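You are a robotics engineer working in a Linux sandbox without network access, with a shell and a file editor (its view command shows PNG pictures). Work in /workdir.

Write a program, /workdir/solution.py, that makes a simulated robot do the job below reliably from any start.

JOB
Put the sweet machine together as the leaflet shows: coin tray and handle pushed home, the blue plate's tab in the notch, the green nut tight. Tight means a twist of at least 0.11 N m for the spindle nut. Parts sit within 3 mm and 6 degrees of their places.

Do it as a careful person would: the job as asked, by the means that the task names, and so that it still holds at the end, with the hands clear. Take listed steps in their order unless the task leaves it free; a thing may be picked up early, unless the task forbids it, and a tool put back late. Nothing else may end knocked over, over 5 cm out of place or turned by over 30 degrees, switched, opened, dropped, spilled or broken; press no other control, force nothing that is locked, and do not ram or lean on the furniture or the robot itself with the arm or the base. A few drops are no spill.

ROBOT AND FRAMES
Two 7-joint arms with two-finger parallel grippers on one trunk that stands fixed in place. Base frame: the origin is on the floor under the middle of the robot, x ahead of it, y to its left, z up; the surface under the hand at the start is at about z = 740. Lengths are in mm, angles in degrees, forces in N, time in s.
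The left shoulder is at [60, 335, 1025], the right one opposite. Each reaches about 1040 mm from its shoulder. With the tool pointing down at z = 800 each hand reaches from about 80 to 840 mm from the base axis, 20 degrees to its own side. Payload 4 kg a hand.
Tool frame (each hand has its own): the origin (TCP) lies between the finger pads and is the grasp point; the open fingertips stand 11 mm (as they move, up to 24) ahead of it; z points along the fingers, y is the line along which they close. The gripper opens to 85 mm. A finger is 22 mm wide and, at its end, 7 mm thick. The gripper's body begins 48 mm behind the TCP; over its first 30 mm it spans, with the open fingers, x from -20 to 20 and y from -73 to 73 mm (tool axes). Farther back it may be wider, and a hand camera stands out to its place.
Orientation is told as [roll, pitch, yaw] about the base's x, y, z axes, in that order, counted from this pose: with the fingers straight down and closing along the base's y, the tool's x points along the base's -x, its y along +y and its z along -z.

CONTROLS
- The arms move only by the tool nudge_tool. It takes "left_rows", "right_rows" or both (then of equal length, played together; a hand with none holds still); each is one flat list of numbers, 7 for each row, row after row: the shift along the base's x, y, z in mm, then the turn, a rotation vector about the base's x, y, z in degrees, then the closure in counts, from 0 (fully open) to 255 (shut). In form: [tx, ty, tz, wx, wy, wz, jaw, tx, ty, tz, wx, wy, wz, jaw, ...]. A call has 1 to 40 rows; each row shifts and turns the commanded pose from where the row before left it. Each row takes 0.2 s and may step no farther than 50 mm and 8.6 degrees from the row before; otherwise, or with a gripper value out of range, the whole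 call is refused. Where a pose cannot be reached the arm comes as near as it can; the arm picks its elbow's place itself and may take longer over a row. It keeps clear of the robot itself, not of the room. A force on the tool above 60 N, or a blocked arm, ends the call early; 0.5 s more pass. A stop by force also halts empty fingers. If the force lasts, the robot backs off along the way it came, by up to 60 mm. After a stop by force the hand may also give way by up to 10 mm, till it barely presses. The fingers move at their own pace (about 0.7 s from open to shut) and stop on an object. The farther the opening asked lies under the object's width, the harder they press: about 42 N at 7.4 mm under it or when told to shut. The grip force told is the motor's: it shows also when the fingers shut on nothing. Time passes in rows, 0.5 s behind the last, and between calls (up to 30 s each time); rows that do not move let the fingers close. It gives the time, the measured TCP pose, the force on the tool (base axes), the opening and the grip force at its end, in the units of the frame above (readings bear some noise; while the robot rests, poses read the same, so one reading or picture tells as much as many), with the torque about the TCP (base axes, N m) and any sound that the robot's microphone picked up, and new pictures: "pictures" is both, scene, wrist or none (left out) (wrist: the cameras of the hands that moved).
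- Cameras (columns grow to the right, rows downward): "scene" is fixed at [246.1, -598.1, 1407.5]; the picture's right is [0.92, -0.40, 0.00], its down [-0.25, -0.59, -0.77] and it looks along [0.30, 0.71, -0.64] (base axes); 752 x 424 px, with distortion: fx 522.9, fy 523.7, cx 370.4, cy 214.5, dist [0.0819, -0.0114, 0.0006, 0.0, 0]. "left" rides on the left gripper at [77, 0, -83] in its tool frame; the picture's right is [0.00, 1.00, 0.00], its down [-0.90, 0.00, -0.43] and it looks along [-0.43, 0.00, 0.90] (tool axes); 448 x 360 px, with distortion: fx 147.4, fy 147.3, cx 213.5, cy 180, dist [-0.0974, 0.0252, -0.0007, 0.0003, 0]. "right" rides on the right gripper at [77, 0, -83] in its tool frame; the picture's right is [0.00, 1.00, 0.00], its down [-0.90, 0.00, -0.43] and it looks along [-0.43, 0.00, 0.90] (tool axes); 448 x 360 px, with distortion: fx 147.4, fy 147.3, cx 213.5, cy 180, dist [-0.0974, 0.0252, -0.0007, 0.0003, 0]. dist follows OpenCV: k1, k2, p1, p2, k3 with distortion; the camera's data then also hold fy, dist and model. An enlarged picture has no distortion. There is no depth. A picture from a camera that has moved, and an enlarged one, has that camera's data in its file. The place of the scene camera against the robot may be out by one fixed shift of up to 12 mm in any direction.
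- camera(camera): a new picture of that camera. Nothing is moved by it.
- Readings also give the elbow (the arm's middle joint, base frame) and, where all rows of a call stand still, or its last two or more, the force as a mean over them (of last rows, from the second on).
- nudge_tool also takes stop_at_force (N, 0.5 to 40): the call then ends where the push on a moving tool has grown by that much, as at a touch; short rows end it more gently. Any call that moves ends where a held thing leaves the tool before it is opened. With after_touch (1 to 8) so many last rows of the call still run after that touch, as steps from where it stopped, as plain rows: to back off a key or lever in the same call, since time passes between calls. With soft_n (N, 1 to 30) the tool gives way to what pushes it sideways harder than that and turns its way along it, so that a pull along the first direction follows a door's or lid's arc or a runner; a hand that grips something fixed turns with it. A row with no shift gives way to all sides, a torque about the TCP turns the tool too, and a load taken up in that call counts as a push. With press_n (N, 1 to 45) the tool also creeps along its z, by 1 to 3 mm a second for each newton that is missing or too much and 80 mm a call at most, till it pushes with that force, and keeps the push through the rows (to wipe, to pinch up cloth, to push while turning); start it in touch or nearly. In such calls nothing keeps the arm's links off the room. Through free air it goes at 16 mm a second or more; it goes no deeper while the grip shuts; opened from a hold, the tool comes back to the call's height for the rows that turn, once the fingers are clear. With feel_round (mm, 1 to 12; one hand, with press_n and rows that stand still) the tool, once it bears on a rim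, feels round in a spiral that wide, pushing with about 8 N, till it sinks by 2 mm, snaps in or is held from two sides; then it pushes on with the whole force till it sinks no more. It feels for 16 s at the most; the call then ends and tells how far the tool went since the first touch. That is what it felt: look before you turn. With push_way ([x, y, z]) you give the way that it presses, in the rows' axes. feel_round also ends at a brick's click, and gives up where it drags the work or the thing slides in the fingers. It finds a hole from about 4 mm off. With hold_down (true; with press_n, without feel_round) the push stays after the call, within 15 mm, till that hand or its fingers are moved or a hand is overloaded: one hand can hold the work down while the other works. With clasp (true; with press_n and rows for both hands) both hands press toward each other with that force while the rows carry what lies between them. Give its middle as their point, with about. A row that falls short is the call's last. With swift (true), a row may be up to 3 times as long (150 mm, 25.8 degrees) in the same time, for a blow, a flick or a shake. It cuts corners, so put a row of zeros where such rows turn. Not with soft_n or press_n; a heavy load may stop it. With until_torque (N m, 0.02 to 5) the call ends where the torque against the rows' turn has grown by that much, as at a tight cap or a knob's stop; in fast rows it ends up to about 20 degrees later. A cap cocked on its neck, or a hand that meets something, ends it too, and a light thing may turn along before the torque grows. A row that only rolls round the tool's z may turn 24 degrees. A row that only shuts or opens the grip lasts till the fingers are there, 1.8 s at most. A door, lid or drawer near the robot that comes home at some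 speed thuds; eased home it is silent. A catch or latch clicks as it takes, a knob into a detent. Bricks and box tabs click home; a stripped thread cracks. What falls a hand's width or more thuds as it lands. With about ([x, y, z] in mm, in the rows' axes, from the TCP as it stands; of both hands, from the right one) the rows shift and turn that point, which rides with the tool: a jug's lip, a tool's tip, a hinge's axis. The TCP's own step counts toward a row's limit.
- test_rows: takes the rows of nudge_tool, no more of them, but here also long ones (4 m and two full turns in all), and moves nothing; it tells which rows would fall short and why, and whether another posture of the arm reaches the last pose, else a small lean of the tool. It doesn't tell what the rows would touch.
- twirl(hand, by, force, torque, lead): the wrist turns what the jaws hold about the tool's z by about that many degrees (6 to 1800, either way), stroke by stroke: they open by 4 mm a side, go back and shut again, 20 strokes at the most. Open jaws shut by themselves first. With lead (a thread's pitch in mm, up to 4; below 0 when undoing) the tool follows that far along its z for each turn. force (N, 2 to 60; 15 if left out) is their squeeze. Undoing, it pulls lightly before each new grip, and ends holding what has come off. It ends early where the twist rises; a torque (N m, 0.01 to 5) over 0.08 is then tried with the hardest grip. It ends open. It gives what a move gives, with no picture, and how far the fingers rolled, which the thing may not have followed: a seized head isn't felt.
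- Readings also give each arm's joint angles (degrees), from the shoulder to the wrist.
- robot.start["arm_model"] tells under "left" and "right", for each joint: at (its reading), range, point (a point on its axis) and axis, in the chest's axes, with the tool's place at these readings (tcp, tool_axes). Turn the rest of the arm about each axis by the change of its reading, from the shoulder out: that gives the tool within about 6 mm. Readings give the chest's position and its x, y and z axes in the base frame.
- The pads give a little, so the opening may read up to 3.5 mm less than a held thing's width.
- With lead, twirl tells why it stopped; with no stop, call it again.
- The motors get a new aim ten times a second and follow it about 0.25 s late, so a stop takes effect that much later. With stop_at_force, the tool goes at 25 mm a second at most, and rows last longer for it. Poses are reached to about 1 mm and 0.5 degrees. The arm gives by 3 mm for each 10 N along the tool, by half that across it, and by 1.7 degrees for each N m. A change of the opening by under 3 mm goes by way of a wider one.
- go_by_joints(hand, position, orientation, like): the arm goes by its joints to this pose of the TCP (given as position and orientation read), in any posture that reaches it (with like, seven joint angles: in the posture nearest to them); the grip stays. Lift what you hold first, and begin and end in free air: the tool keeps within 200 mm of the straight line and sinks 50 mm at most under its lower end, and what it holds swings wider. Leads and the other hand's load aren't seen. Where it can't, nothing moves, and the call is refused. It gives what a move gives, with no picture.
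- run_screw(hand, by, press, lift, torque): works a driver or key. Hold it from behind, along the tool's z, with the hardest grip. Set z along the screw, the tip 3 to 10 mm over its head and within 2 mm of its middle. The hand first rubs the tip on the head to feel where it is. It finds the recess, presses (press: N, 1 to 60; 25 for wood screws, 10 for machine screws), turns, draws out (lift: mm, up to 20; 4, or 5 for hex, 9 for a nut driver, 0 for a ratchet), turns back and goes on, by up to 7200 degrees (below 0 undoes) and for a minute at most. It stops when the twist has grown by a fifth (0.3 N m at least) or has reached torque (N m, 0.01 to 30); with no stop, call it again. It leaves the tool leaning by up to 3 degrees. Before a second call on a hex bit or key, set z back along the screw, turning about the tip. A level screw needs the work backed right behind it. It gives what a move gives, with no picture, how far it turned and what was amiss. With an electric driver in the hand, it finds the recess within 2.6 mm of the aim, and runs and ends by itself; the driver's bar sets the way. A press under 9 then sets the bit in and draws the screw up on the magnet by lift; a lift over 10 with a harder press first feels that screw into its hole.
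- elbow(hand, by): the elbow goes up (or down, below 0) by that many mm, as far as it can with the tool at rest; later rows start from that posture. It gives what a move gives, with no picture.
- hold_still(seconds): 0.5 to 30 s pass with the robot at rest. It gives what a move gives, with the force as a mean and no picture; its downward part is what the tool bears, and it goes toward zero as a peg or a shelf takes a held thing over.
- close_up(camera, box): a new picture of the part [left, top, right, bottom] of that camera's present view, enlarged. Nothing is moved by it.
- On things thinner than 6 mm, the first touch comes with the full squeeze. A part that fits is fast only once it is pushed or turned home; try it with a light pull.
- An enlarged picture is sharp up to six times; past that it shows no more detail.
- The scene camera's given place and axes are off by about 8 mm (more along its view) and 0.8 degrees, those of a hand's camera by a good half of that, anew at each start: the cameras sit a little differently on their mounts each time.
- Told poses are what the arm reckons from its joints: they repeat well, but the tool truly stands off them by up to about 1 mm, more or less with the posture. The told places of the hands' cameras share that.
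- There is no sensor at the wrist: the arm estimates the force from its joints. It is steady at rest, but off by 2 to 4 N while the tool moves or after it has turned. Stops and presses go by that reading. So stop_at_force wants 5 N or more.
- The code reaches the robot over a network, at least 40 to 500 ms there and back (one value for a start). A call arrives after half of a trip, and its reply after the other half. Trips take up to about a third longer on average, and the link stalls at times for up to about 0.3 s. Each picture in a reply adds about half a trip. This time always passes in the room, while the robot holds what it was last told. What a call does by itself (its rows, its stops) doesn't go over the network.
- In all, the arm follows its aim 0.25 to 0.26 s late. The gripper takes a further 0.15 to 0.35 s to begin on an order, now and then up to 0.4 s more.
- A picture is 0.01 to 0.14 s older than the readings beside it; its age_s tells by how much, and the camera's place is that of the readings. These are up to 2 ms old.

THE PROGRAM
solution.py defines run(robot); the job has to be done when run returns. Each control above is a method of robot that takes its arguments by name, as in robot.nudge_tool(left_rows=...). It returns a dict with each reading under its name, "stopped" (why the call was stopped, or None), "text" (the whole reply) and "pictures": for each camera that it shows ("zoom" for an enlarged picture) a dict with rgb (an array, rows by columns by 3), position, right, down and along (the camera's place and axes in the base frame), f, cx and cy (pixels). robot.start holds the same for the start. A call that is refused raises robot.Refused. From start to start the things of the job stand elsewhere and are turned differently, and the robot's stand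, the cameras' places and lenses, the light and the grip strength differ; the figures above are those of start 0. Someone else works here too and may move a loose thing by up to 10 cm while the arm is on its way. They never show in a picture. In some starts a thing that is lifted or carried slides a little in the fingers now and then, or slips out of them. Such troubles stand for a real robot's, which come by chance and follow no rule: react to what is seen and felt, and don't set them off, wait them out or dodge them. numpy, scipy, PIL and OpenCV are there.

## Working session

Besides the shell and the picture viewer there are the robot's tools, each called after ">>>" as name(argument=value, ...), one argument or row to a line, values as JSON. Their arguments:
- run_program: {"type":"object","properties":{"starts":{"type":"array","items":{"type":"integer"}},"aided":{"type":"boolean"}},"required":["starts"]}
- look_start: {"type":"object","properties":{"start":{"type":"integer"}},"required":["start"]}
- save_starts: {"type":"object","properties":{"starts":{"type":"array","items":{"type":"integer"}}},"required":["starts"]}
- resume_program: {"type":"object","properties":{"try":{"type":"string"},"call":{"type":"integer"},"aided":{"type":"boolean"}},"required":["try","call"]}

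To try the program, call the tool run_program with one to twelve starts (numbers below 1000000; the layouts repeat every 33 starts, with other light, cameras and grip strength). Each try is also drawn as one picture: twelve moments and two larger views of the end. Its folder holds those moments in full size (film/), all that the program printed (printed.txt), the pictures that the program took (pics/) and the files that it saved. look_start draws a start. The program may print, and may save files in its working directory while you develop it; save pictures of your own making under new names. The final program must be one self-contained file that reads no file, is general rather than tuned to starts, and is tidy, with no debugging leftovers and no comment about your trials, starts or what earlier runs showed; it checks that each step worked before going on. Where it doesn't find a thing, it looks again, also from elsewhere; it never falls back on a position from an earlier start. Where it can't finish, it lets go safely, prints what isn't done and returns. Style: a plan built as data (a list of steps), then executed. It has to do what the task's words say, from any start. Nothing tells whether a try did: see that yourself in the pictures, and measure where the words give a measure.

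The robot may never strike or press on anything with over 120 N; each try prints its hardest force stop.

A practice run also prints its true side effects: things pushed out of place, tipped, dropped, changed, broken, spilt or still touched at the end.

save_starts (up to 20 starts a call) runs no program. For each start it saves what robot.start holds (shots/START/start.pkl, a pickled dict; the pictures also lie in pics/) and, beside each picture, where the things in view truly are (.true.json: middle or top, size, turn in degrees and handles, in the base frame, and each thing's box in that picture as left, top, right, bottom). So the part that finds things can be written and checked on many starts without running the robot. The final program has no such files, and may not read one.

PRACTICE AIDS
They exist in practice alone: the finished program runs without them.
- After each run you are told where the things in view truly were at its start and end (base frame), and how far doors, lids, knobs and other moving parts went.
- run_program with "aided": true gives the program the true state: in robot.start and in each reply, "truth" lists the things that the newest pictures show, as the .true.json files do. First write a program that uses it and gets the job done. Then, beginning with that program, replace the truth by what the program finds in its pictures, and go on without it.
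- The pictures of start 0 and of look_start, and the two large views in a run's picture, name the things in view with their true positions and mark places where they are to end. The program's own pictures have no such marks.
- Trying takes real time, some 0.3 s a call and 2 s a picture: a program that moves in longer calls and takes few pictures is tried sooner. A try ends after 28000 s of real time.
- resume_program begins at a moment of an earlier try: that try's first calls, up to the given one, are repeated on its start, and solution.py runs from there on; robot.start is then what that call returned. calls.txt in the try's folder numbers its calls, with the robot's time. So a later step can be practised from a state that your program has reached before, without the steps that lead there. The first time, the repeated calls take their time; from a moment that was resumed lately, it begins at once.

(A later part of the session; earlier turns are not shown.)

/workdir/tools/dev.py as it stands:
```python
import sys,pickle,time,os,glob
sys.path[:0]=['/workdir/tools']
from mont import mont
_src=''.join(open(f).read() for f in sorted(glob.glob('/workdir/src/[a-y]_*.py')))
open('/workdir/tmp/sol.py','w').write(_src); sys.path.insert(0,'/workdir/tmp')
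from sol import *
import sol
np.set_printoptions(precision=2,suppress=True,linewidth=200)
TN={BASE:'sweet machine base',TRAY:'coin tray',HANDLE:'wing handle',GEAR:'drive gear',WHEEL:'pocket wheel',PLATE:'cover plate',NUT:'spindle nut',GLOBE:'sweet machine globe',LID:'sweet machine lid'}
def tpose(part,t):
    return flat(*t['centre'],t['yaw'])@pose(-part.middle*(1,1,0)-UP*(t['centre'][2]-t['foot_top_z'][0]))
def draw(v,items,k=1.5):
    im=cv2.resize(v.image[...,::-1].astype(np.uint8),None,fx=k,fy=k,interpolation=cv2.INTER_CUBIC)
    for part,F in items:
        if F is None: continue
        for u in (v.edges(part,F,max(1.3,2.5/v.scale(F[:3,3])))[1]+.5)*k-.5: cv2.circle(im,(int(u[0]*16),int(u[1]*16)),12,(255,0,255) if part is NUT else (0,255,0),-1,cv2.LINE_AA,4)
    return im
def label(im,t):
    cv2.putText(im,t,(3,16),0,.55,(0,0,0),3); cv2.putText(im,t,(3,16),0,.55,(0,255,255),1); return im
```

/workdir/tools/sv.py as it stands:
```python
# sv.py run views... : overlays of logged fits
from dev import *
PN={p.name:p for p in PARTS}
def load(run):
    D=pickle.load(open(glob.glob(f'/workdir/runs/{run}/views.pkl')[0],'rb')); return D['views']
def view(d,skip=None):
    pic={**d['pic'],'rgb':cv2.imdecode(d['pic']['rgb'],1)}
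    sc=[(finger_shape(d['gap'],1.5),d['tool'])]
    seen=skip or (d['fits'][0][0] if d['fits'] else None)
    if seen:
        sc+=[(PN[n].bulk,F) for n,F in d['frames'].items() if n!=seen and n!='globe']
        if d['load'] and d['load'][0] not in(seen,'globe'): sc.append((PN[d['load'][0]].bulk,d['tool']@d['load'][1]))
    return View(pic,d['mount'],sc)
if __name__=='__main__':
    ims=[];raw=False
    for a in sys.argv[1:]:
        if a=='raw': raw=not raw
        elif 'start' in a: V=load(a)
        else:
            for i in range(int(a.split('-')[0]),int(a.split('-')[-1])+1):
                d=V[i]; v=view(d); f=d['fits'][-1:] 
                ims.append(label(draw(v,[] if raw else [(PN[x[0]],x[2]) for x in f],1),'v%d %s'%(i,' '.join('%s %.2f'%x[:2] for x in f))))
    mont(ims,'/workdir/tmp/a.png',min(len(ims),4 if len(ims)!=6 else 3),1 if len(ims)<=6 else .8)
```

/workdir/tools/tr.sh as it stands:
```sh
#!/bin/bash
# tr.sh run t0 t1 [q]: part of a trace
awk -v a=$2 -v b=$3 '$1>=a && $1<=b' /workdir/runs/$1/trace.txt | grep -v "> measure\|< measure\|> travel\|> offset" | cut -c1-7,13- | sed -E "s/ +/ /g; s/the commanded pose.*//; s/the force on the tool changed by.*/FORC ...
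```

```bash
cd /workdir/tools && cat > th.py <<'EOF'
# th.py run name : truth history of a thing (changes only)
from sv import *
V=load(sys.argv[1]); last=None
for i,d in enumerate(V):
    t=[v for k,v in d['truth'].items() if sys.argv[2] in k]
    if t:
        s=(t[0]['centre'],t[0]['yaw'],t[0]['tilt'])
        if s!=last: print('v%d t%.0f'%(i,d['t']),*s, d['load'] and d['load'][0]); last=s
EOF
python3 th.py 028_start4 handle; python3 th.py 028_start4 tray; python3 th.py 028_start0 lid; ./tr.sh 028_start0 596 653 | grep -v "FIT\|^[0-9. ]*[<>]" | cut -c1-140; ./tr.sh 028_start4 145 157 | cut -c1-150
```

```text
v0 t13 [584.0, -15.0, 748.0] 113.0 0 None
v62 t279 [651.0, 67.0, 863.0] -115.0 0 wing handle
v64 t284 [669.0, 59.0, 793.0] -114.0 1 wing handle
v65 t299 [682.0, 52.0, 792.0] -113.0 4 None
v68 t320 [603.0, 92.0, 754.0] -145.0 90 None
v0 t13 [485.0, -69.0, 753.0] 34.0 0 None
v38 t143 [470.0, -127.0, 753.0] 36.0 0 None
v42 t166 [474.0, -130.0, 753.0] 37.0 0 None
v56 t228 [613.0, 82.0, 830.0] -113.0 0 coin tray
v58 t235 [648.0, 67.0, 762.0] -113.0 1 coin tray
v59 t253 [724.0, 34.0, 758.0] -114.0 0 None
v68 t320 [645.0, 54.0, 758.0] -119.0 0 None
v0 t12 [636.0, -172.0, 761.0] -178.0 0 None
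v96 t617 [643.0, -176.0, 761.0] -175.0 0 None
v103 t658 [646.0, -174.0, 761.0] -174.0 0 None
v110 t694 [545.0, -10.0, 990.0] 178.0 4 lid
v112 t700 [615.0, -20.0, 969.0] 178.0 4 lid
v113 t740 [615.0, -20.0, 960.0] -178.0 0 None
 596.3 381 . n l 18 [-229.4 444.5 90.2] -> [329.3 428.7 1090.2] [0.1 -0.1 179.8] e [-0.7 -1.3 0.2] F [-0 -1 -1] Tz -0.13 g 34 0 
 601.5 383 . n r 20 [297.7 258 -244.1] -> [628.4 -172.7 846.1] [0.1 19.9 179.4] e [0.7 -0.7 0.2] F [-2 1 -2] Tz -0.18 g 45.6 0 
 602.8 385 . n r 3 [0.1 0.5 -20.2] -> [628.9 -173.1 825.7] [0.2 19.8 179.9] e [1.1 -1.5 -0] F [-3 2 -2] Tz -0.2 g 45.6 0 
 605.2 386 . n r 9 [0 0 -35] {saf14} -> [628.7 -172.6 791.1] [0.2 19.8 179.9] e [0.9 -1 0.4] F [0 0 1] Tz -0.01 g 45.6 0 
 607 387 . n r 1 [0 0 0] -> [629 -172.5 791.5] [0.2 19.9 179.9] e [1.2 -0.9 0.8] F [1 0 2] Tz 0 g 25.6 42 
 608.6 388 . n r 5 [0 0 12] -> [629.1 -172.5 803] [0.1 19.8 179.9] e [1.3 -0.9 0.3] F [1 0 -3] Tz -0.11 g 25.6 42 
 610.9 390 . n r 27 [-88.6 162.1 221.3] -> [628.8 -171.4 936.4] [0.1 20 180] e [89.6 -161.9 -87.6] F [0 1 -1] Tz -0.11 g 0 34 row 8 (right h
 610.9 390 TROUBLE the lid is not firm in the fingers
 612.2 391 . n r 1 [0 0 0] -> [628.7 -172.6 934.6] [0.1 19.9 179.9] e [-0.1 -1.2 -1.8] F [0 0 1] Tz -0.09 g 46.4 0 
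 614.2 392 . n r 7 [0 0 55] -> [628.7 -172.8 989.6] [0.1 19.9 179.9] e [-0.1 -1.4 -1.8] F [-0 1 -1] Tz -0.13 g 46.4 0 
 617 394 . n r 8 [-12.4 151.5 37.2] -> [615.4 -20.9 1025.9] [0.1 9.9 -150.6] e [-1 -1 -2.7] F [1 0 -0] Tz 0.14 g 85.2 0 
 619.7 397 . n r 8 [-126.4 -100.1 41.4] -> [489.2 -121.4 1067.8] [0 10.9 180] e [-0.8 -1.4 -2.2] F [0 -0 -1] Tz -0.06 g 85.2 0 
 627.9 402 . n r 13 [-160 -310 20] -> [328.9 -431.6 1088.4] [0.1 0 -179.9] e [-1.1 -1.6 -1.6] F [1 2 0] Tz 0.06 g 85.2 0 
 631.5 404 . n l 12 [160 -250 -20] -> [489.1 178.5 1070.2] [0.2 10.8 179.5] e [-0.9 -1.5 0.2] F [-1 -2 1] Tz -0.01 g 85.2 0 
 637.6 408 . n l 12 [-160 250 20] -> [329.5 428.6 1090.6] [0 -0.1 179.8] e [-0.5 -1.4 0.6] F [-1 -2 -1] Tz -0.15 g 85.2 0 
 642.8 410 . n r 20 [305 254.1 -244.1] -> [634.4 -175.7 843.8] [0.2 20 179.9] e [-0.6 0.2 -2.1] F [2 0 -0] Tz -0.07 g 46.4 0 
 644.1 412 . n r 3 [-0.4 0.6 -20] -> [634.3 -176 823.9] [0.2 20 179.9] e [-0.3 -0.7 -2] F [0 1 2] Tz -0.05 g 46.4 0 
 646.4 413 . n r 9 [0 0 -35] {saf14} -> [634.7 -175.9 788.3] [0.2 19.9 179.9] e [0.1 -0.6 -2.6] F [-1 -0 -1] Tz 0.1 g 46.4 0 
 648.3 414 . n r 1 [0 0 0] -> [634.8 -176 788.6] [0.2 20 179.9] e [0.2 -0.7 -2.3] F [-1 -1 -1] Tz 0.11 g 25.6 42 
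 649.8 415 . n r 5 [0 0 12] -> [634.5 -175.5 800.7] [0.2 19.9 179.9] e [-0.1 -0.2 -2.2] F [-2 0 -4] Tz -0.01 g 25.6 42 
 652.3 417 . n r 26 [-97.2 165.7 218] -> [634.4 -175.5 957.7] [0 20.4 180] e [97 -165.9 -63.2] F [1 1 -2] Tz -0.01 g 0 32 row 9 (right hand)
 652.3 417 TROUBLE the lid is not firm in the fingers
 147.3 99 . n r 5 [-12.2 -57.2 0] -> [505.9 -172.7 822.8] [0.1 37.9 -53.9] e [-0.4 -0.9 -0] F [-2 -1 -2] Tz -0.52 g 32 0 
 147.3 100 FIT v41 coin tray 1.19 [470 -125.8 739.8] y36 l0 n3 TRUE d[0.1 1.1] y36 l0 z740
 149.1 101 . n r 3 [-2.6 -0.4 -20.2] -> [502.8 -172.3 802.3] [0.1 37.9 -53.9] e [-0.9 -0.2 -0.3] F [-0 -2 -2] Tz -0.38 g 32 0 
 151.6 102 . n r 9 [0 0 -35] {saf14} -> [502.5 -172.3 767] [0.1 37.9 -53.9] e [-1.2 -0.2 -0.6] F [0 1 2] Tz 0.01 g 32 0 
 152.9 103 . n r 1 [0 0 0] -> [502.5 -172.3 767.2] [0 37.9 -53.9] e [-1.2 -0.2 -0.4] F [-0 0 2] Tz -0.04 g 9.9 29 
 152.9 103 > lift
 154.6 104 . n r 5 [0 0 12] -> [503.2 -172.1 779.4] [0.1 37.9 -53.9] e [-0.5 0 -0.2] F [-1 -0 -2] Tz -0.06 g 9.9 30 
 154.6 104 > bring
 156.8 106 . n r 24 [55.4 274.5 64.2] -> [511.3 -125.6 809.4] [-0.2 38.1 -78.4] e [-47.8 -227.9 -34.5] F [0 0 0] Tz -0.07 g 0 24 row 7 (right hand): t
 156.8 106 TROUBLE the coin tray is not firm in the fingers
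 156.8 106 > recover
 156.8 106 > free_hand
 156.8 106 > draw_back 32
```

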